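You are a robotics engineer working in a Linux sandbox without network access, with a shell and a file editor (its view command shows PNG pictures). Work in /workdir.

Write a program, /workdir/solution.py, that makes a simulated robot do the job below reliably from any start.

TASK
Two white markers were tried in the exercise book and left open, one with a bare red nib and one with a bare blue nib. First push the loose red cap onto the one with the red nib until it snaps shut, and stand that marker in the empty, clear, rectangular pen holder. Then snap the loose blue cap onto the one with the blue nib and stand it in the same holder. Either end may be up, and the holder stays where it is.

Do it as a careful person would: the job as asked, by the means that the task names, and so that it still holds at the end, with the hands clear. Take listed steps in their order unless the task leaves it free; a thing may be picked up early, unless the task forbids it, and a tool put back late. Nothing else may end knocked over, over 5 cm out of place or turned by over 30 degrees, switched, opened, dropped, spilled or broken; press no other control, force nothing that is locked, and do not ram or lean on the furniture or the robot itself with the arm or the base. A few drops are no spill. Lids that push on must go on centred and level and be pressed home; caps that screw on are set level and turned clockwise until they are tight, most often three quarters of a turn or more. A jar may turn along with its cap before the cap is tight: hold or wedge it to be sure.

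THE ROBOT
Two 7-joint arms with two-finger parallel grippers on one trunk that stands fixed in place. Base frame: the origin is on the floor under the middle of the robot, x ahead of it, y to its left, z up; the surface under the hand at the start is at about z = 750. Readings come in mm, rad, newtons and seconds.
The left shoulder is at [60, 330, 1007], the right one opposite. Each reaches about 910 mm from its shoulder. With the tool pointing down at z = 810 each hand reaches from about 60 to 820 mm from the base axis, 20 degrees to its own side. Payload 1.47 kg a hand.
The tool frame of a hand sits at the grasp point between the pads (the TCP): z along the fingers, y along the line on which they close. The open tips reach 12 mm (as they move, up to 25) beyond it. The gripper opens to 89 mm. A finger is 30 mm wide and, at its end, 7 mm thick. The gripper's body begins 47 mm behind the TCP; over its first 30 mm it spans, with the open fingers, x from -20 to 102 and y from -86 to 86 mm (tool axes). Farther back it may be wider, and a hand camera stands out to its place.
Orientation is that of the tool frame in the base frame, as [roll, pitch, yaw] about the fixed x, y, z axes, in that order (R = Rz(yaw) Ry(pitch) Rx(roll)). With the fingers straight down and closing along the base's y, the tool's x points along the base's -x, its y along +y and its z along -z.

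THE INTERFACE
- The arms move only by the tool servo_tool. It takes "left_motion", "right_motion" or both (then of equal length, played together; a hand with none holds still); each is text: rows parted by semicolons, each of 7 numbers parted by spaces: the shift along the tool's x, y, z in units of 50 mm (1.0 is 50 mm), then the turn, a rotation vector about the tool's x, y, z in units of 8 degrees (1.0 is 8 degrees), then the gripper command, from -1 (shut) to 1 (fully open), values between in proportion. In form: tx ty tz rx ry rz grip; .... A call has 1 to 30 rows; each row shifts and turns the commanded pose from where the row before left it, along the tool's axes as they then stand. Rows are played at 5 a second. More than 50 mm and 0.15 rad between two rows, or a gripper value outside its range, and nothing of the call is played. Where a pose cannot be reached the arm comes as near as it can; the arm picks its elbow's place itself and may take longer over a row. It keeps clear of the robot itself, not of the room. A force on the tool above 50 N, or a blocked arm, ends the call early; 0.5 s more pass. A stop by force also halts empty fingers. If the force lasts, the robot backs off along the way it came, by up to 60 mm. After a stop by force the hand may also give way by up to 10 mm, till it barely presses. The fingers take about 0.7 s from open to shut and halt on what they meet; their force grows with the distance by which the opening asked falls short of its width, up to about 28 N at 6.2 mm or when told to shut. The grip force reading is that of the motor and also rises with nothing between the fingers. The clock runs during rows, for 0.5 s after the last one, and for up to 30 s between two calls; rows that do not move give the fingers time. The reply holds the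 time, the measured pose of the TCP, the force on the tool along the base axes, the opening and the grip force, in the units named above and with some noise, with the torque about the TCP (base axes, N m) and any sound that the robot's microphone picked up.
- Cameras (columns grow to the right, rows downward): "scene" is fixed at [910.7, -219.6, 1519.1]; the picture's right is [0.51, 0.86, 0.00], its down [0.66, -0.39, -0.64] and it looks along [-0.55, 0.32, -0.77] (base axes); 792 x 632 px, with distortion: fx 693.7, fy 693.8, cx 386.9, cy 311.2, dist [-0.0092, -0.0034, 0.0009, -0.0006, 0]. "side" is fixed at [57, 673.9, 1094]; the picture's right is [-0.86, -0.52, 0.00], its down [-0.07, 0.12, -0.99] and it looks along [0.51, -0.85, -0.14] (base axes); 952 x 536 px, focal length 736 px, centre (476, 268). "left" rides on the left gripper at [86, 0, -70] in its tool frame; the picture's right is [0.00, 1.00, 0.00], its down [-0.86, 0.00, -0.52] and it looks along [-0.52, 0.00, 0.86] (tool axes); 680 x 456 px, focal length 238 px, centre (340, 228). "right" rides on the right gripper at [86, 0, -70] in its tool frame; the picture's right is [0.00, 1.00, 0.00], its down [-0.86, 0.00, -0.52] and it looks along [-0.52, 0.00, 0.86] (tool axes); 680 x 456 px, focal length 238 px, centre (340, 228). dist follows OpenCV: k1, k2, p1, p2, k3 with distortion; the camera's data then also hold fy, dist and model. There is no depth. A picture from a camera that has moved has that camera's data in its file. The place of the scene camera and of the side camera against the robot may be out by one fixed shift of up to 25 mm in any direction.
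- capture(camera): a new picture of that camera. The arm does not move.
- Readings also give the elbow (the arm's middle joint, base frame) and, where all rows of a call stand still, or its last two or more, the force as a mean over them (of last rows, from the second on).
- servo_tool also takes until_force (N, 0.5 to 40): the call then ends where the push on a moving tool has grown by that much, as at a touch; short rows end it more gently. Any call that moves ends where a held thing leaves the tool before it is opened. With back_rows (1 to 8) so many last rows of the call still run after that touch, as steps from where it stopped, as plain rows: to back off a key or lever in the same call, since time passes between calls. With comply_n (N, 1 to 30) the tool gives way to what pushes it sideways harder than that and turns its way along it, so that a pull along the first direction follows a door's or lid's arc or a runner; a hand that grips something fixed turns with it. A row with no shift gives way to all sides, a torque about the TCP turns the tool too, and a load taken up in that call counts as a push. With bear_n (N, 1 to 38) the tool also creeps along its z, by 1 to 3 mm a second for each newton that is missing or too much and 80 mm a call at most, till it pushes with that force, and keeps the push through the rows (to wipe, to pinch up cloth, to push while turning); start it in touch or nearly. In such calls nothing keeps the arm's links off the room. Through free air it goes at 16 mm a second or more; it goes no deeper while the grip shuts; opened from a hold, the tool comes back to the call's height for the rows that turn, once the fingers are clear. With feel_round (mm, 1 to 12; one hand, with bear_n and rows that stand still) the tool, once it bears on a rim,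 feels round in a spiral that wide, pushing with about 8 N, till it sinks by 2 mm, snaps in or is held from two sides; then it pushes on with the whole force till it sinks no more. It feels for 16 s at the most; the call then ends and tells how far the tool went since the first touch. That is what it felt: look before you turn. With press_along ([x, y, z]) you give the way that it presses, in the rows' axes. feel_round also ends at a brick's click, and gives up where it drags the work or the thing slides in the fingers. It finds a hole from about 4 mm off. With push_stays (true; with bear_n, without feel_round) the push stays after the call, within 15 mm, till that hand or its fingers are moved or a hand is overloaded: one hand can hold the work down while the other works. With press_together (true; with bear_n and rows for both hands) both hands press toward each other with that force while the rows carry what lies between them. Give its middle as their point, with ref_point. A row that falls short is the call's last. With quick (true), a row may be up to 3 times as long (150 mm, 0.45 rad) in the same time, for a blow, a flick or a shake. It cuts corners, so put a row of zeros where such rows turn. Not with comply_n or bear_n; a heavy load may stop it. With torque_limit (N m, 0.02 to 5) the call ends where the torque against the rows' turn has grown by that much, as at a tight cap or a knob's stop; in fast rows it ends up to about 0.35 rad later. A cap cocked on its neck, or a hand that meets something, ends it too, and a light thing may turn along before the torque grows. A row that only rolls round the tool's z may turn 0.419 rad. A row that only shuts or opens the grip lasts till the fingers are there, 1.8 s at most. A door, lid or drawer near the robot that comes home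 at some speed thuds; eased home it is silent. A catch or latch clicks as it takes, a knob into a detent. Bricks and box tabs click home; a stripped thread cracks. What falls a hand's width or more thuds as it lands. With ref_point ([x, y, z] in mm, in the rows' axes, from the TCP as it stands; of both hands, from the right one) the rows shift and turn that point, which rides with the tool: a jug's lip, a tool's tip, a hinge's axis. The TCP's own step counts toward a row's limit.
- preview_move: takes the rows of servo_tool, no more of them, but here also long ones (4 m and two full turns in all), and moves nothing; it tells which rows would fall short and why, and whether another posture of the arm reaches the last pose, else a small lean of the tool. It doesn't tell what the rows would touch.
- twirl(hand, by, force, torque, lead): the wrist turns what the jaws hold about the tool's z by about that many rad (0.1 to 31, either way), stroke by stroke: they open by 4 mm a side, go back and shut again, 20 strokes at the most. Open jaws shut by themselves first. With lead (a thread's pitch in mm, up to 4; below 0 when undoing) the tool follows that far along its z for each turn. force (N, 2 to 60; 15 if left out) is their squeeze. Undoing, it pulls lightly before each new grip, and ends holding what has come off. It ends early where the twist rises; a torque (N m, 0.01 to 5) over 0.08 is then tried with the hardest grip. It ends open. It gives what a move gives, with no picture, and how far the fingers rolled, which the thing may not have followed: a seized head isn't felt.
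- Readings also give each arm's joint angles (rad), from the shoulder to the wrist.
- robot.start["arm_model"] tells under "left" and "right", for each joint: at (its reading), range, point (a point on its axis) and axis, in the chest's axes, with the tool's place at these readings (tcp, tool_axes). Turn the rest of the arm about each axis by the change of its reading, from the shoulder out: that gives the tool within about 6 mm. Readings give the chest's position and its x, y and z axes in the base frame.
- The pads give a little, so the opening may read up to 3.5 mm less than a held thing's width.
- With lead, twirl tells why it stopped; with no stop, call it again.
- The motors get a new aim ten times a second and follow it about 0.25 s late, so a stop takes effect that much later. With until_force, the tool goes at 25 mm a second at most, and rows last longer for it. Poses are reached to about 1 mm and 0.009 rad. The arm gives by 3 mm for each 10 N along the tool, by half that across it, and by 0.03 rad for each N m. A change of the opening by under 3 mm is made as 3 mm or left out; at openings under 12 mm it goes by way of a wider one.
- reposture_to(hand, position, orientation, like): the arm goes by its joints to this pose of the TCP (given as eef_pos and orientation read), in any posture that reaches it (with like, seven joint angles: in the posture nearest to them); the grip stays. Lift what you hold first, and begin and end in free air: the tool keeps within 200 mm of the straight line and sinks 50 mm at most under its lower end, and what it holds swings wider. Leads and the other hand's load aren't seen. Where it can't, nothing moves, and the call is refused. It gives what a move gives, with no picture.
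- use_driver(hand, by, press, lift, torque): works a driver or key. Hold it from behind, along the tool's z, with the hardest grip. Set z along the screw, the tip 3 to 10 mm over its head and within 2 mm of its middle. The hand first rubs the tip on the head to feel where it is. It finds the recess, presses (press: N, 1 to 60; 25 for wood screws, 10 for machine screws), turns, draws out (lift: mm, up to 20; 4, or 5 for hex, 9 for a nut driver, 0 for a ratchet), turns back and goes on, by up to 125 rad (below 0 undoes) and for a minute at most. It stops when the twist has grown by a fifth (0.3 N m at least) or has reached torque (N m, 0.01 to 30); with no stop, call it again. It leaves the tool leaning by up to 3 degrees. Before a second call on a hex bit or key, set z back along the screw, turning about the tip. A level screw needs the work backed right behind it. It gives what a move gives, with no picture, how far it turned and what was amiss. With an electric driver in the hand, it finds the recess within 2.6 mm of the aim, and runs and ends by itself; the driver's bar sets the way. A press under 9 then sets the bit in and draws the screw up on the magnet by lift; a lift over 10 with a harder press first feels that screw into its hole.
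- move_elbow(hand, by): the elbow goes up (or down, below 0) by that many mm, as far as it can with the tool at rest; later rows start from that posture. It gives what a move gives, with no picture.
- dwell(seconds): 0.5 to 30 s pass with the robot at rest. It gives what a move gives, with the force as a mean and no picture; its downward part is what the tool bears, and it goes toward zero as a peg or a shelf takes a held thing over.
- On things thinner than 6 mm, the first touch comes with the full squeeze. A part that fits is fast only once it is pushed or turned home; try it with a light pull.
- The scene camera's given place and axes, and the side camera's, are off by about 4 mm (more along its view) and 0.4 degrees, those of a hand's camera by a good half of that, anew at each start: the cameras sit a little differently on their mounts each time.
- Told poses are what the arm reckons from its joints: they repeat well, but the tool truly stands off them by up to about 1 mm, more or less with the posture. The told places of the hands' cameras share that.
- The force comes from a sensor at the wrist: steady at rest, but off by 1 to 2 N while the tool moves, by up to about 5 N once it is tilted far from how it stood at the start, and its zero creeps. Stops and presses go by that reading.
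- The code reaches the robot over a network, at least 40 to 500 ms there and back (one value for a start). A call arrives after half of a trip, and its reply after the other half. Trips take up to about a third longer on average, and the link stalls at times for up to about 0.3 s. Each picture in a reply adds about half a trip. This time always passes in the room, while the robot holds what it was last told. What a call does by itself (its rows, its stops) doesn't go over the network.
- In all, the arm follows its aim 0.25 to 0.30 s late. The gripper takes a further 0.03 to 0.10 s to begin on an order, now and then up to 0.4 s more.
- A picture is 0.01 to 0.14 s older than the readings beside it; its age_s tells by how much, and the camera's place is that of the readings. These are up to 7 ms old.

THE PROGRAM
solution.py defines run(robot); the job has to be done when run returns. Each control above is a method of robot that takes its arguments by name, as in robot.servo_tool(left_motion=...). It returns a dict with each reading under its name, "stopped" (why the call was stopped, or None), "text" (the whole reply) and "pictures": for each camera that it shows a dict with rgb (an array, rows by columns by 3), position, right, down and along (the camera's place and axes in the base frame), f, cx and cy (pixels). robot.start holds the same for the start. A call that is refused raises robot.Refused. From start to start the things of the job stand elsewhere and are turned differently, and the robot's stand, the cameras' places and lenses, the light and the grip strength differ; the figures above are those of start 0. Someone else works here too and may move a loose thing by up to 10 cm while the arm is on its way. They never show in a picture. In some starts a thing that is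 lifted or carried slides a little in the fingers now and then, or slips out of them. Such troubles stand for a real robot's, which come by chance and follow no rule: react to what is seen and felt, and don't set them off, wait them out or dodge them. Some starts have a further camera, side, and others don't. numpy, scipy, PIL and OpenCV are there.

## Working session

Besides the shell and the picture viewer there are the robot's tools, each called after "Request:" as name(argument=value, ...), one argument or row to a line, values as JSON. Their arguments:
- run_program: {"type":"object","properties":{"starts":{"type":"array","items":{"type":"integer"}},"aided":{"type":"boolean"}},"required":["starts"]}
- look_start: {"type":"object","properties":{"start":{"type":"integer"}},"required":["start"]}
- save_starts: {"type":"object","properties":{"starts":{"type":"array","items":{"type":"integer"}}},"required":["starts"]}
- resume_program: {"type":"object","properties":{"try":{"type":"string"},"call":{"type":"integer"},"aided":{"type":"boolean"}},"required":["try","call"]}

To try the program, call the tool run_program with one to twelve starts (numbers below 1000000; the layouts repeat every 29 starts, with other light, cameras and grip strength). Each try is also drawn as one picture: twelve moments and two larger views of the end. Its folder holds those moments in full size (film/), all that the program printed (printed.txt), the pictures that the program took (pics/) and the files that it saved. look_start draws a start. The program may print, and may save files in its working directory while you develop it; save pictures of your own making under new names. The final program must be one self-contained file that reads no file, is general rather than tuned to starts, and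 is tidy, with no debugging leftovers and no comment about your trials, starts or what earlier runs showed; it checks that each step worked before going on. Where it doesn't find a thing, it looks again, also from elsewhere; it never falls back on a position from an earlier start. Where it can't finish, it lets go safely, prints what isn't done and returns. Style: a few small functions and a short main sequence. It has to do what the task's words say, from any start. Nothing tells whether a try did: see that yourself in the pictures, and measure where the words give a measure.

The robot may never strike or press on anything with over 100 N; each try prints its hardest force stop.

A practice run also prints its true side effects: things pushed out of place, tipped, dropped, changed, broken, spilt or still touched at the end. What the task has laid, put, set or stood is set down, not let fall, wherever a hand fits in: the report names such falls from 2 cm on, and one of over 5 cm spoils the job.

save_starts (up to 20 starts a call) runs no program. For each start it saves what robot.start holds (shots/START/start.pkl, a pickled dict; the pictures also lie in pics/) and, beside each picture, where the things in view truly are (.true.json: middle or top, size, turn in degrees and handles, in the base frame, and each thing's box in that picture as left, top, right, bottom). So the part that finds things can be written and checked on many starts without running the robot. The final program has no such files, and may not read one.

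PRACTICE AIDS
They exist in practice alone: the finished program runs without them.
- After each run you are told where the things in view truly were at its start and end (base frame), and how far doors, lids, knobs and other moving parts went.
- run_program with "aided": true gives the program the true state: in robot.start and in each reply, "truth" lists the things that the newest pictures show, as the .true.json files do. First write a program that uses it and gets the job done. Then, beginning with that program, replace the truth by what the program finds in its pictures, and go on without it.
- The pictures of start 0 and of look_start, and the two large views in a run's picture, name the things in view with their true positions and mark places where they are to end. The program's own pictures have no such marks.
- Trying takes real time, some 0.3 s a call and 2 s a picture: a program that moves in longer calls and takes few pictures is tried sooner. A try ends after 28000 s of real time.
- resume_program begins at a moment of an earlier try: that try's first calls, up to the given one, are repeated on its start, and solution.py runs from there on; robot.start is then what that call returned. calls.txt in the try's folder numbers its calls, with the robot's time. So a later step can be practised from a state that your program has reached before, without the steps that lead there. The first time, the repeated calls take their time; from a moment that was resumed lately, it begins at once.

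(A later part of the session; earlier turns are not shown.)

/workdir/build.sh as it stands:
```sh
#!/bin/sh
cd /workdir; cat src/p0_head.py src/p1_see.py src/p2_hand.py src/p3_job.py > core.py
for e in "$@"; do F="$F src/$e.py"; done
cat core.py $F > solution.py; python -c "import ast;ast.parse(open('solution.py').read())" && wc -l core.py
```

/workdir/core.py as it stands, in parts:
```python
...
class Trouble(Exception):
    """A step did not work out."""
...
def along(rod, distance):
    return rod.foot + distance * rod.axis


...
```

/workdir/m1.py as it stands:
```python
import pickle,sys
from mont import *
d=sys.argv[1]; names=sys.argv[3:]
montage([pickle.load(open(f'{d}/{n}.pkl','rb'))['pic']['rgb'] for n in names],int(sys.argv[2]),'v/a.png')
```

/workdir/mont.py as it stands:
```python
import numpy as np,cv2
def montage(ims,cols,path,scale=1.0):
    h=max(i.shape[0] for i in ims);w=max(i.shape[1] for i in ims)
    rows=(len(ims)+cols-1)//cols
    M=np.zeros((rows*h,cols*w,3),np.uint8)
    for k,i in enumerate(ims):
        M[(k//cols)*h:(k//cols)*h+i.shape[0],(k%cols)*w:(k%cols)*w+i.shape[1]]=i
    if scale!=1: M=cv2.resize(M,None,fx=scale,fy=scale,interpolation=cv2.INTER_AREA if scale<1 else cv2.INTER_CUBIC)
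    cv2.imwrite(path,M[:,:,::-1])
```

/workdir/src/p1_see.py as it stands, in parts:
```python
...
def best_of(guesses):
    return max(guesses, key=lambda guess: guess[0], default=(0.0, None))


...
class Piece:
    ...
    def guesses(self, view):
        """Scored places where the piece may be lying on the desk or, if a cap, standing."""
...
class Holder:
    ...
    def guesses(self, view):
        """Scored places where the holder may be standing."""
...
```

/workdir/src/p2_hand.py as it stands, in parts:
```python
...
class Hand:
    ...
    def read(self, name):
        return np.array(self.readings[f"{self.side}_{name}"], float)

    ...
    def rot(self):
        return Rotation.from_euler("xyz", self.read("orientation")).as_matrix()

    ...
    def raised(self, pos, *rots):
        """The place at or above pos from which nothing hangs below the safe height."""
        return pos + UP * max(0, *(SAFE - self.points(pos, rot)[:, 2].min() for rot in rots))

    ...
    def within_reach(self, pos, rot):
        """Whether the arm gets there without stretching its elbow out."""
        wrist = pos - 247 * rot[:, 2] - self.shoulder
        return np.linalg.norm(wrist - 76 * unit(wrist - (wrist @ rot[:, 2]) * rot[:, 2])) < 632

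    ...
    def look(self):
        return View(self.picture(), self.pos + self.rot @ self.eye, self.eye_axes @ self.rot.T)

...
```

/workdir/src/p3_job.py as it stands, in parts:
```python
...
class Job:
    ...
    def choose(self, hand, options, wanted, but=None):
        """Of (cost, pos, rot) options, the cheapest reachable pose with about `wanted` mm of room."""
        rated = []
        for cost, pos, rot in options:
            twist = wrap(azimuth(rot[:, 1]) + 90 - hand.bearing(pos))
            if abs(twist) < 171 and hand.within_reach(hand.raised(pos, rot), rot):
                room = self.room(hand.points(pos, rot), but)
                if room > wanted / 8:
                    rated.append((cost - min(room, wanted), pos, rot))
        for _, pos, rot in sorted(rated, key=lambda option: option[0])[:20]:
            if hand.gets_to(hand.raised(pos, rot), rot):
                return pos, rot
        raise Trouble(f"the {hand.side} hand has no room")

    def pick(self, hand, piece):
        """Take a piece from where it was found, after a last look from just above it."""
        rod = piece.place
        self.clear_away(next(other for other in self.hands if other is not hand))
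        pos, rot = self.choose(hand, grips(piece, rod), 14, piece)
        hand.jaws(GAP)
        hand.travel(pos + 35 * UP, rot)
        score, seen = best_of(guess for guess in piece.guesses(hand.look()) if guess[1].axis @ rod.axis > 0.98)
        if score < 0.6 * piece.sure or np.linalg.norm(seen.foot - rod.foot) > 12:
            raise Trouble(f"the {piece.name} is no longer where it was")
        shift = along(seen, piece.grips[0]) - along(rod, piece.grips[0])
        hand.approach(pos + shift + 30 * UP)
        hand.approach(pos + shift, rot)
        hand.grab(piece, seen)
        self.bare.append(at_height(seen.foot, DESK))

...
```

Request:
run_program(
  starts=[2,3,7,11,17,19],
  aided=true,
)

```text
start 2: the program ran to its end; ended at 375 s after 205 calls; force stops 0; side effects: none; picture: runs/013_start2/film.png
truly, at the start (base frame, mm): red whiteboard marker middle [570.0, -241.0, 758.0], turned 117.0 degrees; pen holder middle [503.0, -11.0, 801.0], turned -123.0 degrees; blue big-tank marker middle [483.0, -170.0, 759.0], turned 86.0 degrees; blue big-tank marker cap middle [480.0, 69.0, 769.0], turned -90.0 degrees; red whiteboard marker cap middle [600.0, 100.0, 768.0], turned -90.0 degrees
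truly, at the end (base frame, mm): red whiteboard marker middle [497.0, -38.0, 824.0], turned -101.0 degrees; pen holder middle [504.0, -8.0, 801.0], turned -125.0 degrees; blue big-tank marker middle [511.0, 19.0, 814.0], turned -96.0 degrees; red whiteboard marker cap middle [502.0, -50.0, 886.0], turned -111.0 degrees; scale power key middle [738.0, 346.0, 766.0], slid to -0.0 (shut 0.0, open 2.0); scale tare key middle [723.0, 235.0, 766.0], slid to -0.0 (shut 0.0, open 2.0); blue big-tank marker cap middle [507.0, 28.0, 865.0], turned -97.0 degrees; right desk drawer middle [579.0, -270.0, 652.0], slid to 0.0 (shut 0.0, open 320.0); left desk drawer middle [579.0, 450.0, 652.0], slid to 0.0 (shut 0.0, open 320.0); desk scale middle [806.0, 279.0, 759.0], turned -98.0 degrees; charging pad middle [700.0, -585.0, 754.0], turned -90.0 degrees; exercise book's right page middle [807.0, -140.0, 754.0], its own corners [[694.0, -85.0, 752.0], [711.0, -221.0, 754.0], [920.0, -195.0, 753.0], [902.0, -58.0, 752.0]], 100% lying open; exercise book middle [807.0, -141.0, 752.0], turned -83.0 degrees; small whiteboard middle [750.0, 610.0, 753.0], turned -87.0 degrees; controller back button middle [928.0, -337.0, 786.0], slid to -0.0 (shut 0.0, open 2.0); game controller middle [912.0, -337.0, 768.0], turned -90.0 degrees
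truly, parts that move: right desk drawer slides from 0 (shut) to 320 (open) mm: 0 at the start, 0 to 0 on the way, 0 at the end; controller back button slides from 0 (shut) to 2 (open) mm: -0 at the start, -0 to -0 on the way, -0 at the end; scale power key slides from 0 (shut) to 2 (open) mm: -0 at the start, -0 to -0 on the way, -0 at the end; scale tare key slides from 0 (shut) to 2 (open) mm: -0 at the start, -0 to -0 on the way, -0 at the end; left desk drawer slides from 0 (shut) to 320 (open) mm: 0 at the start, 0 to 0 on the way, 0 at the end; exercise book cover turns from 180 (shut) to 0 (open) degrees: 0 at the start, 0 to 0 on the way, 0 at the end

start 3: the program ran to its end; ended at 231 s after 123 calls; force stops 0; side effects: none; picture: runs/013_start3/film.png
truly, at the start (base frame, mm): red whiteboard marker middle [620.0, -191.0, 758.0], turned 117.0 degrees; pen holder middle [657.0, 85.0, 801.0], turned 90.0 degrees; blue big-tank marker middle [533.0, -120.0, 759.0], turned 86.0 degrees; blue big-tank marker cap middle [530.0, 119.0, 769.0], turned -90.0 degrees
truly, at the end (base frame, mm): red whiteboard marker middle [620.0, -190.0, 758.0], turned 172.0 degrees; pen holder middle [657.0, 85.0, 801.0], turned 90.0 degrees; blue big-tank marker middle [533.0, -120.0, 759.0], turned 86.0 degrees; blue big-tank marker cap middle [530.0, 119.0, 769.0], turned -90.0 degrees; red whiteboard marker cap middle [650.0, 150.0, 768.0], turned -90.0 degrees; charging pad middle [750.0, -535.0, 754.0], turned -90.0 degrees; desk scale middle [856.0, 329.0, 759.0], turned -98.0 degrees
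truly, parts that move: right desk drawer slides from 0 (shut) to 320 (open) mm: 0 at the start, 0 to 0 on the way, 0 at the end; scale tare key slides from 0 (shut) to 2 (open) mm: -0 at the start, -0 to -0 on the way, -0 at the end; scale power key slides from 0 (shut) to 2 (open) mm: -0 at the start, -0 to -0 on the way, -0 at the end; left desk drawer slides from 0 (shut) to 320 (open) mm: 0 at the start, 0 to 0 on the way, 0 at the end; exercise book cover turns from 180 (shut) to 0 (open) degrees: 0 at the start, 0 to 0 on the way, 0 at the end; controller back button slides from 0 (shut) to 2 (open) mm: -0 at the start, -0 to -0 on the way, -0 at the end; controller pairing button slides from 0 (shut) to 2 (open) mm: -0 at the start, -0 to -0 on the way, -0 at the end

start 7: the program ran to its end; ended at 386 s after 205 calls; force stops 0; side effects: none; picture: runs/013_start7/film.png
truly, at the start (base frame, mm): red whiteboard marker middle [620.0, -191.0, 758.0], turned 117.0 degrees; pen holder middle [511.0, 5.0, 801.0], turned -178.0 degrees; blue big-tank marker middle [533.0, -120.0, 759.0], turned 86.0 degrees; blue big-tank marker cap middle [530.0, 119.0, 769.0], turned -90.0 degrees; red whiteboard marker cap middle [650.0, 150.0, 768.0], turned -90.0 degrees
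truly, at the end (base frame, mm): red whiteboard marker middle [539.0, -6.0, 824.0], turned -96.0 degrees; pen holder middle [510.0, 6.0, 801.0], turned -180.0 degrees; blue big-tank marker middle [485.0, 16.0, 814.0], turned -98.0 degrees; scale tare key middle [773.0, 285.0, 766.0], slid to -0.0 (shut 0.0, open 2.0); red whiteboard marker cap middle [546.0, -17.0, 886.0], turned -124.0 degrees; blue big-tank marker cap middle [480.0, 22.0, 866.0], turned -129.0 degrees; scale power key middle [788.0, 396.0, 766.0], slid to -0.0 (shut 0.0, open 2.0); right desk drawer middle [629.0, -220.0, 652.0], slid to 0.0 (shut 0.0, open 320.0); left desk drawer middle [629.0, 500.0, 652.0], slid to 0.0 (shut 0.0, open 320.0); charging pad middle [750.0, -535.0, 754.0], turned -90.0 degrees; desk scale middle [856.0, 329.0, 759.0], turned -98.0 degrees
truly, parts that move: right desk drawer slides from 0 (shut) to 320 (open) mm: 0 at the start, 0 to 0 on the way, 0 at the end; scale tare key slides from 0 (shut) to 2 (open) mm: -0 at the start, -0 to -0 on the way, -0 at the end; scale power key slides from 0 (shut) to 2 (open) mm: -0 at the start, -0 to -0 on the way, -0 at the end; left desk drawer slides from 0 (shut) to 320 (open) mm: 0 at the start, 0 to 0 on the way, 0 at the end; exercise book cover turns from 180 (shut) to 0 (open) degrees: 0 at the start, 0 to 0 on the way, 0 at the end; controller back button slides from 0 (shut) to 2 (open) mm: -0 at the start, -0 to -0 on the way, -0 at the end

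start 11: the program ran to its end; ended at 381 s after 208 calls; force stops 0; side effects: none; picture: runs/013_start11/film.png
truly, at the start (base frame, mm): red whiteboard marker middle [520.0, -141.0, 758.0], turned 117.0 degrees; pen holder middle [499.0, 278.0, 801.0], turned -150.0 degrees; blue big-tank marker middle [433.0, -70.0, 759.0], turned 86.0 degrees; blue big-tank marker cap middle [430.0, 169.0, 769.0], turned -90.0 degrees; red whiteboard marker cap middle [550.0, 200.0, 768.0], turned -90.0 degrees
truly, at the end (base frame, mm): red whiteboard marker middle [531.0, 283.0, 824.0], turned -66.0 degrees; pen holder middle [501.0, 278.0, 801.0], turned -148.0 degrees; blue big-tank marker middle [475.0, 273.0, 814.0], turned -70.0 degrees; red whiteboard marker cap middle [543.0, 277.0, 886.0], turned -50.0 degrees; blue big-tank marker cap middle [466.0, 276.0, 865.0], turned -113.0 degrees; scale tare key middle [673.0, 335.0, 766.0], slid to -0.0 (shut 0.0, open 2.0); scale power key middle [688.0, 446.0, 766.0], slid to -0.0 (shut 0.0, open 2.0); charging pad middle [650.0, -485.0, 754.0], turned -90.0 degrees; desk scale middle [756.0, 379.0, 759.0], turned -98.0 degrees; charging pad lead middle [750.0, -529.0, 752.0]; exercise book's left page middle [739.0, 99.0, 754.0], its own corners [[627.0, 154.0, 753.0], [644.0, 17.0, 752.0], [852.0, 44.0, 752.0], [835.0, 180.0, 756.0]], 100% lying open; exercise book cover middle [740.0, 97.0, 752.0], turned to 0.0 degrees (shut 180.0, open 0.0); game controller middle [862.0, -237.0, 768.0], turned -90.0 degrees; exercise book's right page middle [757.0, -40.0, 754.0], its own corners [[644.0, 15.0, 752.0], [661.0, -121.0, 754.0], [870.0, -95.0, 753.0], [852.0, 42.0, 752.0]], 100% lying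 open; exercise book middle [757.0, -41.0, 752.0], turned -83.0 degrees
truly, parts that move: scale tare key slides from 0 (shut) to 2 (open) mm: -0 at the start, -0 to -0 on the way, -0 at the end; scale power key slides from 0 (shut) to 2 (open) mm: -0 at the start, -0 to -0 on the way, -0 at the end; exercise book cover turns from 180 (shut) to 0 (open) degrees: 0 at the start, 0 to 0 on the way, 0 at the end

start 17: the program ran to its end; ended at 561 s after 254 calls; force stops 0; side effects: none; picture: runs/013_start17/film.png
truly, at the start (base frame, mm): red whiteboard marker middle [520.0, -191.0, 758.0], turned 117.0 degrees; pen holder middle [352.0, -3.0, 801.0], turned -80.0 degrees; blue big-tank marker middle [433.0, -120.0, 759.0], turned 86.0 degrees; blue big-tank marker cap middle [430.0, 119.0, 769.0], turned -90.0 degrees; red whiteboard marker cap middle [550.0, 150.0, 768.0], turned -90.0 degrees
truly, at the end (base frame, mm): red whiteboard marker middle [369.0, -29.0, 824.0], turned -109.0 degrees; pen holder middle [352.0, -3.0, 801.0], turned -80.0 degrees; blue big-tank marker middle [347.0, 19.0, 813.0], turned -106.0 degrees; scale tare key middle [673.0, 285.0, 766.0], slid to -0.0 (shut 0.0, open 2.0); scale power key middle [688.0, 396.0, 766.0], slid to -0.0 (shut 0.0, open 2.0); desk scale middle [756.0, 330.0, 759.0], turned -98.0 degrees; charging pad middle [650.0, -535.0, 754.0], turned -90.0 degrees; red whiteboard marker cap middle [381.0, -34.0, 886.0], turned -138.0 degrees; blue big-tank marker cap middle [347.0, 18.0, 866.0], turned -109.0 degrees; exercise book's right page middle [757.0, -90.0, 754.0], its own corners [[644.0, -34.0, 752.0], [661.0, -171.0, 754.0], [870.0, -145.0, 753.0], [852.0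, -8.0, 752.0]], 100% lying open; exercise book middle [757.0, -91.0, 752.0], turned -83.0 degrees; charging pad lead middle [751.0, -578.0, 752.0]; game controller middle [862.0, -287.0, 768.0], turned -90.0 degrees; exercise book's left page middle [739.0, 49.0, 754.0], its own corners [[627.0, 104.0, 753.0], [644.0, -33.0, 752.0], [852.0, -6.0, 752.0], [835.0, 130.0, 756.0]], 100% lying open; exercise book cover middle [740.0, 47.0, 752.0], turned to 0.0 degrees (shut 180.0, open 0.0); thumb stick middle [906.0, -274.0, 793.0], turned to 0.0 degrees (shut 0.0, open 20.0)
truly, parts that move: thumb stick turns from 0 (shut) to 20 (open) degrees: 0 at the start, 0 to 0 on the way, 0 at the end; scale tare key slides from 0 (shut) to 2 (open) mm: -0 at the start, -0 to -0 on the way, -0 at the end; scale power key slides from 0 (shut) to 2 (open) mm: -0 at the start, -0 to -0 on the way, -0 at the end; exercise book cover turns from 180 (shut) to 0 (open) degrees: 0 at the start, 0 to 0 on the way, 0 at the end; left desk drawer slides from 0 (shut) to 320 (open) mm: 0 at the start, 0 to 0 on the way, 0 at the end; right desk drawer slides from 0 (shut) to 320 (open) mm: 0 at the start, 0 to 0 on the way, 0 at the end

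start 19: the program ran to its end; ended at 426 s after 250 calls; force stops 0; side effects: none; picture: runs/013_start19/film.png
truly, at the start (base frame, mm): red whiteboard marker middle [620.0, -191.0, 758.0], turned 117.0 degrees; pen holder middle [682.0, -80.0, 801.0], turned 11.0 degrees; blue big-tank marker middle [533.0, -120.0, 759.0], turned 86.0 degrees; blue big-tank marker cap middle [530.0, 119.0, 769.0], turned -90.0 degrees; red whiteboard marker cap middle [650.0, 150.0, 768.0], turned -90.0 degrees
truly, at the end (base frame, mm): red whiteboard marker middle [710.0, -85.0, 824.0], turned -93.0 degrees; pen holder middle [680.0, -79.0, 801.0], turned 11.0 degrees; blue big-tank marker middle [654.0, -74.0, 814.0], turned -96.0 degrees; blue big-tank marker cap middle [646.0, -68.0, 865.0], turned -128.0 degrees; red whiteboard marker cap middle [718.0, -94.0, 886.0], turned 9.0 degrees; scale tare key middle [773.0, 285.0, 766.0], slid to -0.0 (shut 0.0, open 2.0); scale power key middle [788.0, 396.0, 766.0], slid to -0.0 (shut 0.0, open 2.0); charging pad middle [750.0, -535.0, 754.0], turned -90.0 degrees; desk scale middle [856.0, 330.0, 759.0], turned -98.0 degrees
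truly, parts that move: right desk drawer slides from 0 (shut) to 320 (open) mm: 0 at the start, 0 to 0 on the way, 0 at the end; scale tare key slides from 0 (shut) to 2 (open) mm: -0 at the start, -0 to -0 on the way, -0 at the end; left desk drawer slides from 0 (shut) to 320 (open) mm: 0 at the start, 0 to 0 on the way, 0 at the end; exercise book cover turns from 180 (shut) to 0 (open) degrees: 0 at the start, 0 to 0 on the way, 0 at the end; scale power key slides from 0 (shut) to 2 (open) mm: -0 at the start, -0 to -0 on the way, -0 at the end; thumb stick turns from 0 (shut) to 20 (open) degrees: 0 at the start, 0 to 0 on the way, 0 at the end; controller back button slides from 0 (shut) to 2 (open) mm: -0 at the start, -0 to -0 on the way, -0 at the end; controller pairing button slides from 0 (shut) to 2 (open) mm: -0 at the start, -0 to -0 on the way, -0 at the end
```

```bash
cd /workdir; cat runs/013_start3/log.txt | cut -c1-170; echo; for s in 2 7; do echo == $s; grep -v '^      v' runs/013_start$s/log.txt | cut -c1-150; done
```

```text
      v2 0.46 0.46 0.39
      v2 0.69 0.37 0.32
      v2 0.67 0.46 0.40
      v2 0.69 0.64 0.47
      v2 0.95 0.93 0.88
      v3 1.24 1.24 1.24
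  found pen holder [657.8  83.9 750. ] err [ 0.8 -1.1] -0
      v4 0.64 0.10
  found red marker [ 690.3 -198.8  758. ] err [0.4 1.4 0. ] tilt 90/90 yaw 172/117.0
  chose right [ 598.1 -186.6  776.5] [ -7.5   0.  180. ] room 46
      v5 0.72 0.72
  grab right red marker 15.5 err [-0.8  0.4  0. ] tilt 90/90 yaw 172/-96.0 t 52.6 call 27
      v6 0.77 0.34 0.27
  found red cap [651.5 149.7 750. ] err [ 1.5 -0.3  0. ] tilt 0/0 yaw 0/-90.0
  chose left [651.5 153.3 792. ] [  90.    0. -165.] room 6
      v7 
the red cap is no longer where it was
      v8 1.22 1.22 1.22
  found pen holder [657.8  84.2 750. ] err [ 0.8 -0.8] 0
      v9 0.76 0.33 0.33
  found red cap [651.7 150.  750. ] err [1.7 0.  0. ] tilt 0/0 yaw 0/-90.0
  chose left [651.7 153.6 792. ] [  90.    0. -165.] room 6
      v10 
the red cap is no longer where it was
      v11 1.20 1.20 1.20
  found pen holder [658.2  84.9 750. ] err [ 1.2 -0.1] -0
      v12 0.76 0.34 0.27
  found red cap [651.3 149.7 750. ] err [ 1.3 -0.3  0. ] tilt 0/0 yaw 0/-90.0
  chose left [651.3 153.4 792. ] [  90.    0. -165.] room 5
      v13 
the red cap is no longer where it was
      v14 1.23 1.23 1.23
  found pen holder [658.2  84.6 750. ] err [ 1.2 -0.4] 0
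      v15 0.78 0.34 0.28
  found red cap [651.4 149.7 750. ] err [ 1.4 -0.3  0. ] tilt 0/0 yaw 0/-90.0
  chose left [651.4 153.3 792. ] [  90.    0. -165.] room 6
      v16 
the red cap is no longer where it was
      v17 1.21 1.21 1.21
  found pen holder [657.6  84.2 750. ] err [ 0.6 -0.8] 0
      v18 0.75 0.32 0.27
  found red cap [651.5 149.9 750. ] err [ 1.5 -0.1  0. ] tilt 0/0 yaw 0/-90.0
  chose left [651.5 153.5 792. ] [  90.    0. -165.] room 6
      v19 
the red cap is no longer where it was
      v20 1.22 1.22 1.22
  found pen holder [658.1  84.2 750. ] err [ 1.1 -0.8] -0
      v21 0.78 0.34 0.34
  found red cap [650.9 149.7 750. ] err [ 0.9 -0.3  0. ] tilt 0/0 yaw 0/-90.0
  chose left [650.9 153.3 792. ] [  90.    0. -165.] room 6
      v22 
the red cap is no longer where it was
      v23 1.21 1.21 1.21
  found pen holder [657.9  84.1 750. ] err [ 0.9 -0.9] -0
      v24 0.76 0.34 0.27
  found red cap [651.6 150.  750. ] err [ 1.6 -0.   0. ] tilt 0/0 yaw 0/-90.0
  chose left [651.6 153.6 792. ] [  90.    0. -165.] room 6
      v25 
the red cap is no longer where it was
Not done: the red marker is not capped and standing in the holder.
Not done: the blue marker is not capped and standing in the holder.
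  feel right True left [-0.4  0.5  1.8] foot [ 688.7 -199.2  757.8] F [-0.1 -0.3  0.3]
END t 230.5 calls 123

== 2
  found pen holder [504.2 -10.4 750. ] err [1.2 0.6] 0
  found red marker [ 641.2 -248.9  758. ] err [1.3 1.3 0. ] tilt 90/90 yaw 172/117.0
  chose right [ 549.  -236.7  776.5] [ -7.5   0.  180. ] room 45
  grab right red marker 15.7 err [-0.7 -0.7  0. ] tilt 90/90 yaw 172/161.0 t 52.9 call 27
  found red cap [600.7  99.9 750. ] err [ 0.7 -0.1  0. ] tilt 0/0 yaw 0/-90.0
  chose left [600.7  99.9 789. ] [-180.    0.  180.] room 39
  grab left red cap 14.8 err [ 1.6 -0.3  0. ] tilt 0/0 yaw 0/-90.0 t 77.9 call 41
  chose right [616.   39.3 845. ] [-60.8   0.  -90. ] room 32
  feel right True left [ 0.9  0.8 18.7] foot [607.5  56.9 752.7] F [0.4 0.2 1.1]
  refit red marker v8 score 0.72 [-1.5 -0.8  0.4] err [0.5 0.1 0.8] tilt 1/0 yaw -60/-61.0
  refit red cap v8 score 0.77 [ 0.8  0.8 -2.6] err [ 2.5 -1.4 -0.9] tilt 5/0 yaw 2/-90.0
  feel left True left [ 0.5 -1.1  7.1] foot [608.2  54.5 867.4] F [-0.5  1.2  1.8]
  press False [-2.5  2.9 10.7] [606.1  53.3 906. ]
    short left [605.9  53.5 949.5] [-0.1 -0.1 -9.1] 0.0 [0.47, 0.44, 0.02, 1.55, -0.07, 1.08, 0.5]
  feel left True left [ 0.3 -0.7 10.7] foot  F [-0.2  0.7  0.7]
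    ! 135.6 snap None
  press True [-3.2  0.8 12.8] [610.   50.8 926.2]
    short left [609.5  52.7 944. ] [ -0.9   1.5 -10.2] 0.0 [0.45, 0.53, 0.03, 1.41, -0.03, 1.21, 0.47]
  grab left capped red marker 14.0 err [ 0.5 -0.2  1.1] tilt 1/0 yaw -60/-61.0 t 144.1 call 80
    short right [646.2 -13.3 846. ] [-17.3  29.9   1.9] 0.0 [0.18, 1.6, -0.15, 0.38, 1.57, 1.92, -2.01]
  chose left [ 490.7  -25.  1074. ] [ 140.5    0.  -165. ] room 63
    short right [628.9  16.6 972.7] [  0.5  -7.6 -27.4] 0.0 [0.2, 1.22, -0.14, 0.79, 1.51, 1.94, -2.02]
    short right [ 520.  -330.   972.7] [-0.2  5.5 14.9] 1.7 [0.56, -0.07, -0.54, 2.05, -0.01, 1.13, -1.02]
  refit capped red marker v10 score 0.67 [0.  0.8 0. ] err [ 0.4  0.8 -1.4] tilt 0/1 yaw -58/-100.0
  feel left True left [-0.7  0.2  7.4] foot [492.2 -27.4 751.3] F [-0.1  0.6  0.3]
  feel left False left [-0.4  0.1 -0.4] foot [492.8 -27.9 752.8] F [ 0.1  0.5 -0.3]
  found pen holder [504.2 -10.  750. ] err [1.2 1. ] 0
  in holder [ -1.1 -42.  135. ] [[498.0, -41.0, 824.0], 11] t 200.0
  found pen holder [504.2 -10.  750. ] err [1.2 1. ] 0
  found blue marker [ 481.8 -228.5  759. ] err [1.4 1.5 0. ] tilt 90/90 yaw 88/86.0
  chose right [ 484.7 -161.5  779.7] [ -92.5    0.  -164. ] room 19
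  grab right blue marker 17.6 err [0.3 1.9 0. ] tilt 90/90 yaw 88/170.0 t 222.5 call 120
  found blue cap [480.6  69.4 750. ] err [0.6 0.4 0.5] tilt 0/0 yaw 0/-90.0
  chose left [477.5  71.3 792. ] [ 150.    0. -165.] room 17
  grab left blue cap 19.6 err [ 0.9 -1.6  0.5] tilt 0/0 yaw 0/-91.0 t 243.6 call 133
  chose right [ 482.1 -119.3  821.9] [-81.2   0.  -90. ] room 31
  feel right True left [ 0.4  0.5 19.8] foot [ 482.3 -116.6  753.8] F [0.5 0.8 1.1]
  refit blue marker v19 score 0.65 [-0.8 -0.2  0. ] err [0.7 0.6 0.7] tilt 16/16 yaw 99/-81.0
  refit blue cap v19 score 0.86 [ 0.  -0.6  0.4] err [ 0.5 -0.1  1.1] tilt 17/16 yaw 103/-82.0
  feel left True left [-1.2  1.9  8.3] foot [477.4 -91.2 844. ] F [0.4 1.1 1. ]
  press False [-1.   4.5  9.4] [473.1 -79.7 883.2]
    short left [471.9 -67.7 923.6] [-1.9 -0.6 -5.7] 0.0 [0.4, 0.16, 0.36, 2.18, 0.04, 0.36, 0.37]
  feel left True left [0.2 2.1 8.7] foot  F [0.  1.7 0.8]
    ! 306.1 snap None
  press True [-5.9  9.8 22.7] [478.5 -79.2 903.1]
    short left [474.8 -70.  921.5] [ -2.   0. -16.] 0.0 [0.36, 0.29, 0.38, 1.96, 0.12, 0.7, 0.27]
    short feel left [ 1.1 -0.8  2.8] [0.39, 0.14, 0.37, 2.2, 0.04, 0.34, 0.38]
  grab left capped blue marker 19.6 err [0.  0.1 0.7] tilt 16/17 yaw 99/-81.0 t 316.9 call 177
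  chose left [ 511.2    9.5 1048.5] [ 144.6    0.  -164.9] room 52
  refit capped blue marker v21 score 0.72 [ 0.4  1.9 -0.4] err [ 0.3 -0.5 -0.6] tilt 1/1 yaw -26/-96.0
  feel left True left [-0.3  0.1  8.3] foot [514.5   8.3 752.3] F [-0.1  0.8 -0.3]
  feel left False left [-0.1  0.1 -0.1] foot [515.    8.8 754.2] F [ 0.1  0.8 -0.6]
  found pen holder [505.4  -6.5 750. ] err [1.4 1.5] 0
  in holder [  2.4  36.2 113.5] [[511.0, 19.0, 814.0], 11] t 372.4
END t 375.2 calls 205
== 7
  found pen holder [512.2   5.9 750. ] err [1.2 0.9] -0
  found red marker [ 690.9 -198.5  758. ] err [0.9 1.1 0. ] tilt 90/90 yaw 173/117.0
  chose right [ 598.6 -187.2  776.5] [ -7.   0. 180.] room 45
  grab right red marker 15.6 err [-0.8 -0.4  0. ] tilt 90/90 yaw 173/-93.0 t 56.4 call 28
  found red cap [651.  151.5 750. ] err [1.  1.5 0. ] tilt 0/0 yaw 0/-90.0
  chose left [651.  151.5 789. ] [-180.    0.  180.] room 88
  grab left red cap 14.8 err [1.7 0.3 0. ] tilt 0/0 yaw 0/-90.0 t 81.8 call 42
  chose right [654.  133.6 845.2] [-80.9   0.  -90. ] room 50
  feel right True left [ 0.8  0.  16.9] foot [651.9 151.1 750.9] F [ 0.2 -1.3  1.6]
  refit red marker v8 score 0.68 [-0.8  1.7  0. ] err [-0.4  1.1 -0.4] tilt 0/0 yaw 103/-81.0
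  refit red cap v8 score 0.72 [-1.1  1.5 -1.6] err [ 0.7  0.6 -1.5] tilt 3/0 yaw -15/-111.0
  feel left True left [0.  0.4 7.2] foot [651.5 153.7 866.3] F [-0.1 -0.3  0.8]
  press False [-2.1 -0.6  9.4] [652.1 153.9 906. ]
    short left [651.3 154.3 948.5] [-0.2  0.1 -7.1] 0.0 [0.51, 0.48, -0.29, 1.5, 0.16, 1.12, -0.16]
  feel left True left [ 0.2  0.7 10.9] foot  F [-0.4  0.1  0.7]
    ! 139.2 snap None
  press True [-3.2  0.6 12.3] [652.5 154.1 926.2]
    short left [652.  154.1 943.6] [-0.3  0.4 -9.6] 0.0 [0.49, 0.54, -0.27, 1.42, 0.16, 1.19, -0.17]
  grab left capped red marker 14.3 err [-0.6  1.5 -0.3] tilt 0/1 yaw 104/-81.0 t 148.0 call 81
  chose left [ 529.7    8.2 1074.5] [ 145.6    0.  -165.3] room 63
  refit capped red marker v10 score 0.60 [-1.1  3.8  0. ] err [ 0.1  1.5 -3.7] tilt 0/0 yaw -137/-95.0
  feel left True left [-1.1 -0.   5. ] foot [531.7   7.2 749. ] F [ 0.  -0.2  0.4]
  feel left False left [ 0.1  1.2 -0.2] foot [531.7   9.  750.9] F [-0.2  0.1 -0.3]
  found pen holder [511.9   5.8 750. ] err [0.9 0.8] -0
  in holder [ 35.9 -22.2 135. ] [[540.0, -6.0, 824.0], 12] t 206.5
  found pen holder [512.2   6.2 750. ] err [1.2 1.2] -0
  found blue marker [ 531.8 -179.1  759. ] err [1.1 0.9 0. ] tilt 90/90 yaw 88/86.0
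  chose right [ 534.2 -118.1  779.7] [ -92.3    0.  -164. ] room 12
  grab right blue marker 17.7 err [0.7 0.6 0. ] tilt 90/90 yaw 88/-78.0 t 232.6 call 123
  found blue cap [530.4 121.1 750. ] err [0.4 2.1 0.5] tilt 0/0 yaw 0/-90.0
  chose left [530.4 121.1 789. ] [-180.    0.  180.] room 18
  grab left blue cap 19.5 err [1.1 1.2 0.5] tilt 0/0 yaw 0/-90.0 t 256.2 call 137
  chose right [650.6 148.2 816.9] [-80.8   0.  -90. ] room 57
  feel right True left [-0.1 -0.2 19.1] foot [649.8 150.9 753.1] F [ 0.1 -1.2  1.1]
  refit blue marker v19 score 0.68 [-0.8  1.5 -0.2] err [0.2 1.3 0.2] tilt 16/16 yaw 98/-81.0
  refit blue cap v19 score 0.82 [ 0.4  0.6 -0.9] err [ 1.  -0.4 -0.3] tilt 15/16 yaw 93/-113.0
  feel left True left [0.6 1.9 7.7] foot [646.7 177.3 842.8] F [-0.9 -0.2  1. ]
  press False [-3.4  1.5  9.3] [645.3 187.8 880.2]
    short left [643.1 199.6 920.8] [-0.2 -0.7 -5.9] 0.0 [0.22, 0.4, -0.1, 1.71, 0.39, 0.96, -0.45]
  feel left True left [-0.1  1.9  9.8] foot  F [-0.3  0.2  0.7]
    ! 314.5 snap None
  press True [-4.8  3.7 14.7] [646.7 193.1 902.7]
    short left [644.3 199.  920.2] [ -1.5  -2.1 -10.9] 0.0 [0.22, 0.42, -0.09, 1.69, 0.37, 0.98, -0.44]
  grab left capped blue marker 19.5 err [-0.9  0.5  0.2] tilt 16/17 yaw 98/-81.0 t 325.0 call 177
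  chose left [ 489.7    7.6 1051.3] [ 143.1    0.  -165. ] room 52
  refit capped blue marker v21 score 0.67 [0.  2.2 0. ] err [ 0.5  0.9 -1.7] tilt 0/0 yaw -54/-97.0
  feel left True left [0.3 0.2 7.1] foot [493.1   6.4 751.1] F [-0.2  0.   0.5]
  feel left False left [-0.8  0.8 -0.3] foot [491.7   7.8 752.6] F [ 0.  -0.2 -0.3]
  found pen holder [511.1   6.5 750. ] err [1.1 0.5] 0
  in holder [-30.6  17.3 113.5] [[485.0, 16.0, 814.0], 9] t 383.4
END t 386.3 calls 205
```

```bash
cd /workdir && for s in 11 17 19; do echo == $s; cat runs/013_start$s/log.txt | cut -c1-150 | grep -v 'grab\|press\|chose'; done; python m1.py runs/013_start3 2 v06_l_look_at v07_l_pick
```

```text
== 11
      v2 0.75 0.75 0.75
      v2 0.50 0.50 0.49
      v2 0.88 0.87 0.86
      v2 0.61 0.50 0.40
      v2 0.94 0.93 0.91
      v3 1.32 1.32 1.32
  found pen holder [499.6 278.5 750. ] err [0.6 0.5] 0
      v4 0.52 0.09
  found red marker [ 588.4 -150.2  758. ] err [-1.4  0.6  0. ] tilt 90/90 yaw 172/117.0
      v5 0.65 0.65
      v6 0.88 0.42 0.32
  found red cap [551.1 201.  750. ] err [1.1 1.  0. ] tilt 0/0 yaw 0/-90.0
      v7 0.89
  feel right True left [ 0.5  0.1 17.7] foot [570.   24.9 751.8] F [-0.2 -0.1  0.5]
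  refit red marker v8 score 0.65 [-0.6 -3.   1.7] err [-0.1 -0.3  0.8] tilt 3/3 yaw -85/-85.0
  refit red cap v8 score 0.72 [-0.4  0.9 -2. ] err [ 1.6 -0.3  0.2] tilt 4/1 yaw -29/-70.0
  feel left True left [ 0.5 -0.9  7.4] foot [570.6  22.4 867.7] F [ 0.  -0.1  0.8]
    short left [570.5  18.  949.9] [-1.1  0.7 -6.1] 0.0 [1.17, 0.54, -0.77, 1.55, 0.34, 1.17, -0.09]
  feel left True left [ 0.5 -1.1  9.4] foot  F [-0.4  0.3  0.7]
    ! 137.2 snap None
    short left [571.2  17.8 945.2] [ -0.9   1.7 -13.1] 0.0 [1.1, 0.6, -0.72, 1.47, 0.35, 1.25, -0.1]
  refit capped red marker v10 score 0.65 [0.  3.8 0. ] err [ 0.   0.1 -2.2] tilt 0/0 yaw -86/-65.0
      v11 1.07 1.07 1.07
  feel left True left [ 1.2 -1.   6.4] foot [518.9 289.1 750.4] F [-0.3 -0.1  0.4]
  feel left False left [ 0.   0.8 -0.1] foot [518.4 289.9 752.4] F [ 0.  -0.1 -0.1]
      v12 1.17 1.17 1.17
  found pen holder [501.9 279.  750. ] err [0.9 1. ] 0
  in holder [ 41.5  -1.5 135. ] [[531.0, 283.0, 824.0], 12] t 202.7
      v14 1.16 1.16 1.16
  found pen holder [501.5 278.6 750. ] err [0.5 0.6] 0
      v15 0.54 0.39 0.05
  found blue marker [ 430.6 -129.3  759. ] err [0.3 0.7 0. ] tilt 90/90 yaw 88/86.0
      v16 0.55
      v17 0.93 0.39 0.39
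  found blue cap [431.3 170.8 750. ] err [1.3 1.8 0.5] tilt 0/0 yaw 0/-90.0
      v18 0.91
  feel right True left [ 0.5  0.3 17.3] foot [505.7  22.4 751.3] F [0.  0.  0.2]
  refit blue marker v19 score 0.67 [-0.4  0.   0.2] err [-0.5  0.8  1. ] tilt 0/0 yaw -83/-82.0
  refit blue cap v19 score 0.65 [-0.4  0.   0. ] err [ 3.  -0.6 -0.5] tilt 0/1 yaw 101/-124.0
  feel left True left [ 1.3 -0.6  7.6] foot [506.9  22.1 844.6] F [1.1 0.  0.5]
    short left [507.3  21.4 925.7] [-0.1  0.6 -4.5] 0.0 [1.12, 0.33, -0.57, 1.81, 0.2, 1.06, 0.09]
  feel left True left [-0.4 -0.5  9.2] foot  F [-0.1  0.3  0.4]
    ! 309.9 snap None
    short left [507.   21.6 925.3] [ -1.2   1.6 -13.3] 0.0 [1.1, 0.33, -0.56, 1.83, 0.2, 1.03, 0.09]
  refit capped blue marker v21 score 0.72 [-0.4  3.2  0. ] err [ 0.2 -0.8 -1.9] tilt 0/1 yaw 81/-69.0
      v22 1.02 1.02 1.02
  feel left True left [ 1.9 -0.4  6.9] foot [487.9 268.8 750.9] F [-0.5 -0.5  0. ]
  feel left False left [-0.8 -0.4 -0.1] foot [486.9 268.8 752.7] F [-0.3 -0.4 -0.4]
      v23 0.95 0.95 0.95
  found pen holder [501.5 278.5 750. ] err [0.5 0.5] 0
  in holder [-35.2  -1.6 113.5] [[475.0, 273.0, 814.0], 11] t 377.5
END t 380.7 calls 208
== 17
      v2 0.26 0.26 0.24
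      v2 0.61 0.44 0.44
      v2 0.91 0.89 0.84
      v2 0.65 0.48 0.46
      v2 0.93 0.90 0.90
      v3 0.32 0.32 0.30
      v4 1.10 1.10 1.10
  found pen holder [353.2  -3.4 750. ] err [ 1.2 -0.4] 0
      v5 0.65 0.10
  found red marker [ 590.7 -199.3  758. ] err [0.9 1.2 0. ] tilt 90/90 yaw 172/117.0
      v6 0.75 0.75
      v7 0.86 0.42 0.32
  found red cap [551.5 151.  750. ] err [1.5 1.  0. ] tilt 0/0 yaw 0/-90.0
      v8 0.88
  feel right True left [ 0.1  0.8 16.8] foot [565.7  19.7 750.8] F [ 0.1 -1.5  1.1]
  refit red marker v9 score 0.69 [0. 0. 0.] err [-0.4  0.1  0.3] tilt 0/0 yaw 105/-85.0
  refit red cap v9 score 0.70 [-0.9  1.9 -0.4] err [ 0.4 -0.4 -1.1] tilt 1/0 yaw 7/-115.0
  feel left True left [1.  0.1 5.7] foot [566.5  20.5 865.5] F [-0.5  0.2  0.8]
    short left [567.2  20.8 948.4] [-0.8 -0.1 -6. ] 0.0 [0.51, 0.42, 0.04, 1.56, -0.02, 1.14, 0.11]
  feel left True left [ 0.8 -0.3 11.2] foot  F [-0.9  0.   0.9]
    ! 176.9 snap None
    short left [567.   20.8 943.4] [ -2.1   0.9 -17.2] 0.0 [0.51, 0.44, 0.05, 1.57, -0.02, 1.12, 0.11]
  refit capped red marker v11 score 0.57 [0.4 3.6 0. ] err [ 1.5 -0.6 -2.7] tilt 0/0 yaw 72/-110.0
      v12 0.96 0.96 0.96
  feel left True left [-0.3 -0.8  6.6] foot [355.9 -24.4 750.6] F [-0.4 -0.1  0.5]
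  feel left False left [ 0.9  1.7 -0.7] foot [357.4 -22.6 751.9] F [-0.3  0.  -0.3]
      v13 1.03 1.03 0.61
  found pen holder [352.2  -1.5 750. ] err [0.2 1.5] 0
  in holder [ 28.9 -32.  135. ] [[369.0, -29.0, 824.0], 12] t 252.0
      v15 1.05 1.05 1.05
  found pen holder [352.4  -1.9 750. ] err [0.4 1.1] 0
      v16 0.65 0.48 0.07
  found blue marker [ 430.6 -178.2  759. ] err [0.7 1.8 0. ] tilt 90/90 yaw 87/86.0
      v17 0.63
      v18 0.92 0.38 0.38
  found blue cap [430.6 120.2 750. ] err [0.6 1.2 0.5] tilt 0/0 yaw 0/-90.0
      v19 0.90
    ! 315.3 thud stopped in row 9 (left hand): the held thing left the tool; the commanded pose is now the measured one
the blue cap slipped out of the left hand
      v20 1.00 1.00 1.00
  found pen holder [353.8  -3.1 750. ] err [ 1.8 -0.1] 1
      v21 0.89 0.88 0.85
      v22 0.92 0.91 0.79
  found blue cap [408.3 416.8 759.2] err [ 1.2  1.1 -0.8] tilt 90/90 yaw 141/-130.0
      v23 0.91
  feel left True left [ 1.   0.3 16.8] foot [507.7  27.6 750.9] F [-0.2  0.3 -0.3]
      v24 0.91 0.38 0.38
  found blue cap [509.2  28.5 750. ] err [1.2 0.5 0.5] tilt 0/0 yaw 0/-65.0
      v25 0.91
  feel right True left [ 0.6  0.1 17.3] foot [507.   27.2 751.2] F [-0.1 -1.1  1. ]
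  refit blue marker v26 score 0.67 [-0.8  0.6  0. ] err [0.5 0.9 0. ] tilt 0/0 yaw 38/-81.0
  refit blue cap v26 score 0.82 [-1.7  1.5  0.9] err [ 0.7  0.3 -0.4] tilt 2/1 yaw 143/-85.0
  feel left True left [ 0.  -0.2  7.6] foot [506.8  27.7 843.7] F [0.2 0.  0.8]
    short left [508.6  26.9 926.3] [-0.3  1.  -6.3] 0.0 [0.46, 0.3, 0.14, 1.79, -0.03, 1.08, 0.24]
  feel left True left [ 0.6 -0.5 10. ] foot  F [-0.2  0.5  0.5]
    ! 479.2 snap None
    short left [507.   27.3 924.4] [ -1.1   2.8 -13.8] 0.0 [0.46, 0.28, 0.14, 1.86, -0.04, 1.01, 0.25]
  refit capped blue marker v28 score 0.56 [1.5 1.5 0.6] err [ 1.4 -1.8 -1. ] tilt 1/0 yaw 132/-107.0
      v29 0.88 0.88 0.88
  feel left True left [ 0.1 -0.4  8.6] foot [350.4  15.9 752.6] F [-0.2  0.2 -0.1]
  feel left False left [-0.2 -0.4  0.4] foot [350.4  15.5 755. ] F [ 0.   0.1 -0.7]
      v30 0.91 0.91 0.91
  found pen holder [352.2  -1.9 750. ] err [0.2 1.1] 0
  in holder [ -4.5  22.7 113.5] [[347.0, 19.0, 813.0], 0] t 556.9
END t 560.7 calls 254
== 19
      v2 0.47 0.45 0.45
      v2 0.70 0.43 0.42
      v2 0.88 0.62 0.57
      v2 0.70 0.69 0.48
      v2 0.94 0.92 0.89
      v3 0.72 0.60 0.53
      v4 1.35 1.35 1.34
  found pen holder [682.8 -78.4 750. ] err [0.8 1.6] 0
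      v5 0.68 0.11
  found red marker [ 690.  -197.8  758. ] err [0.1 2.4 0. ] tilt 90/90 yaw 172/117.0
      v6 0.74 0.74
      v7 0.87 0.41 0.40
  found red cap [651.1 150.  750. ] err [ 1.1 -0.   0. ] tilt 0/0 yaw 0/-90.0
      v8 0.87
    ! 77.5 thud stopped in row 6 (left hand): the held thing left the tool; the commanded pose is now the measured one
the red cap slipped out of the left hand
      v9 1.33 1.33 1.33
  found pen holder [683.1 -80.4 750. ] err [ 1.1 -0.4] 0
      v10 0.81 0.71 0.70
      v11 0.81 0.73 0.64
  found red cap [579.8 124.5 758. ] err [1.  0.5 1. ] tilt 90/94 yaw 86/172.0
      v12 0.70
  feel left True left [ 0.7  0.  19.3] foot [636.6 145.8 753.3] F [ 0.3 -0.4  1. ]
      v13 0.88 0.41 0.40
  found red cap [638.2 146.1 750. ] err [1.2 0.1 0. ] tilt 0/0 yaw 0/39.0
      v14 0.87
  feel right True left [-0.1  0.5 19.2] foot [530.2   9.5 753.2] F [-0.1 -0.5  0.2]
  refit red marker v15 score 0.67 [-1.9 -3.   1.1] err [ 0.  -0.2  0.9] tilt 2/2 yaw -84/-84.0
  refit red cap v15 score 0.72 [ 0.8  0.  -0.8] err [ 2.2 -1.7  0.4] tilt 1/0 yaw -23/15.0
  feel left True left [ 0.7 -1.   9.5] foot [530.9   6.4 869.8] F [0.1 0.4 1. ]
    short left [530.8   3.7 949.9] [-0.4  0.7 -6.1] 0.0 [0.51, 0.36, 0.13, 1.64, -0.09, 1.14, 0.25]
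  feel left True left [-0.2 -0.9  7.9] foot  F [0.1 0.  1.1]
    ! 201.3 snap None
    short left [532.5   3.1 947. ] [ -1.4   1.6 -11.9] 0.0 [0.5, 0.39, 0.13, 1.62, -0.08, 1.16, 0.23]
  refit capped red marker v17 score 0.42 [-0.6  1.9 -0.8] err [-0.2  0.4  0.2] tilt 2/1 yaw -28/-92.0
      v18 0.82 0.82 0.82
  feel left True left [0.1 0.1 9. ] foot [701.  -73.8 753. ] F [ 0.  -0.4  1. ]
  feel left False left [-0.   0.8 -0.4] foot [701.1 -73.7 754.5] F [-0.1  0.   0. ]
      v19 1.18 1.18 1.18
  found pen holder [681.9 -78.8 750. ] err [-0.1  1.2] 0
  in holder [ 38.8 -15.5 135. ] [[712.0, -86.0, 824.0], 11] t 262.7
      v21 1.16 1.16 1.15
  found pen holder [682.  -78.5 750. ] err [0.  1.5] 0
      v22 0.66 0.49 0.05
  found blue marker [ 530.9 -177.9  759. ] err [0.3 2.1 0. ] tilt 90/90 yaw 88/86.0
      v23 0.59
      v24 0.93 0.39 0.39
  found blue cap [530.9 119.6 750. ] err [0.9 0.6 0.5] tilt 0/0 yaw 0/-90.0
      v25 0.92
  feel right True left [-0.3 -0.6 17. ] foot [529.8 -28.7 751.1] F [ 0.2 -0.2  0.1]
  refit blue marker v26 score 0.71 [0. 0. 0.] err [-0.  -0.2  1. ] tilt 0/0 yaw -63/-100.0
  refit blue cap v26 score 0.70 [1.5 0.2 0.8] err [ 2.6 -1.7  0.4] tilt 1/1 yaw 137/-130.0
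  feel left True left [ 0.1 -0.5  7.3] foot [530.3 -29.9 844.4] F [ 2.4 -1.3  1.2]
    short left [529.6 -29.8 925.2] [-0.7  1.1 -5.9] 0.0 [0.33, 0.5, 0.41, 1.54, -0.22, 1.18, 0.11]
  feel left True left [ 0.4 -0.6  9.9] foot  F [-0.2  0.3  0.5]
    ! 360.8 snap None
    short left [530.8 -30.7 925. ] [ -0.8   2.3 -14.6] 0.0 [0.32, 0.49, 0.41, 1.59, -0.21, 1.11, 0.09]
  refit capped blue marker v28 score 0.62 [-0.4  1.5 -0.8] err [-1.8 -0.4  0.3] tilt 2/0 yaw -24/-95.0
      v29 0.65 0.64 0.64
  feel left True left [-0.8  1.   9.2] foot [660.9 -81.2 753.2] F [-0.2 -0.3  0.8]
  feel left False left [-0.5 -0.4  0.4] foot [661.1 -81.  755.7] F [ 0.  -0.3 -0.3]
      v30 0.94 0.94 0.94
  found pen holder [679.6 -77.2 750. ] err [-0.4  1.8] -0
  in holder [-32.9  10.9 113.5] [[654.0, -74.0, 814.0], 11] t 423.4
END t 425.9 calls 250
```

View /workdir/v/a.png

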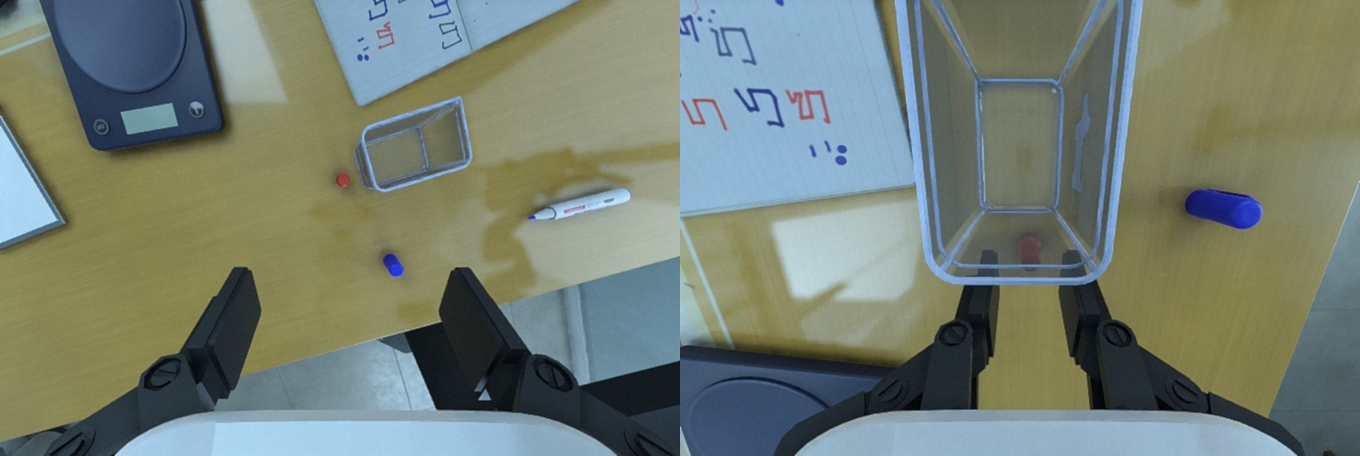

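```bash
cd /workdir && python - <<'E'
p=open('src/p3_job.py').read()
old=p[p.index("        score, seen = best_of(guess for guess in piece.guesses(hand.look())"):p.index("        shift = along(seen")]
p=p.replace(old,'''        sightings = [guess for guess in piece.guesses(hand.look()) if guess[0] > piece.sure]
        _, seen = best_of((score, seen) for score, seen in sightings or [(0, rod)]
                          if seen.axis @ rod.axis > 0.98 and np.linalg.norm(seen.foot - rod.foot) < 12)
        if not seen:
            raise Trouble(f"the {piece.name} is no longer where it was")
''')
p=p.replace('''            if abs(twist) < 171 and hand.within_reach(hand.raised(pos, rot), rot):
''','''            ways_out = hand.raised(pos, rot), pos - 60 * rot[:, 2]
            if abs(twist) < 171 and all(hand.within_reach(point, rot) for point in ways_out):
''')
open('src/p3_job.py','w').write(p)
E
./build.sh dbg
```

```text
768 core.py
```

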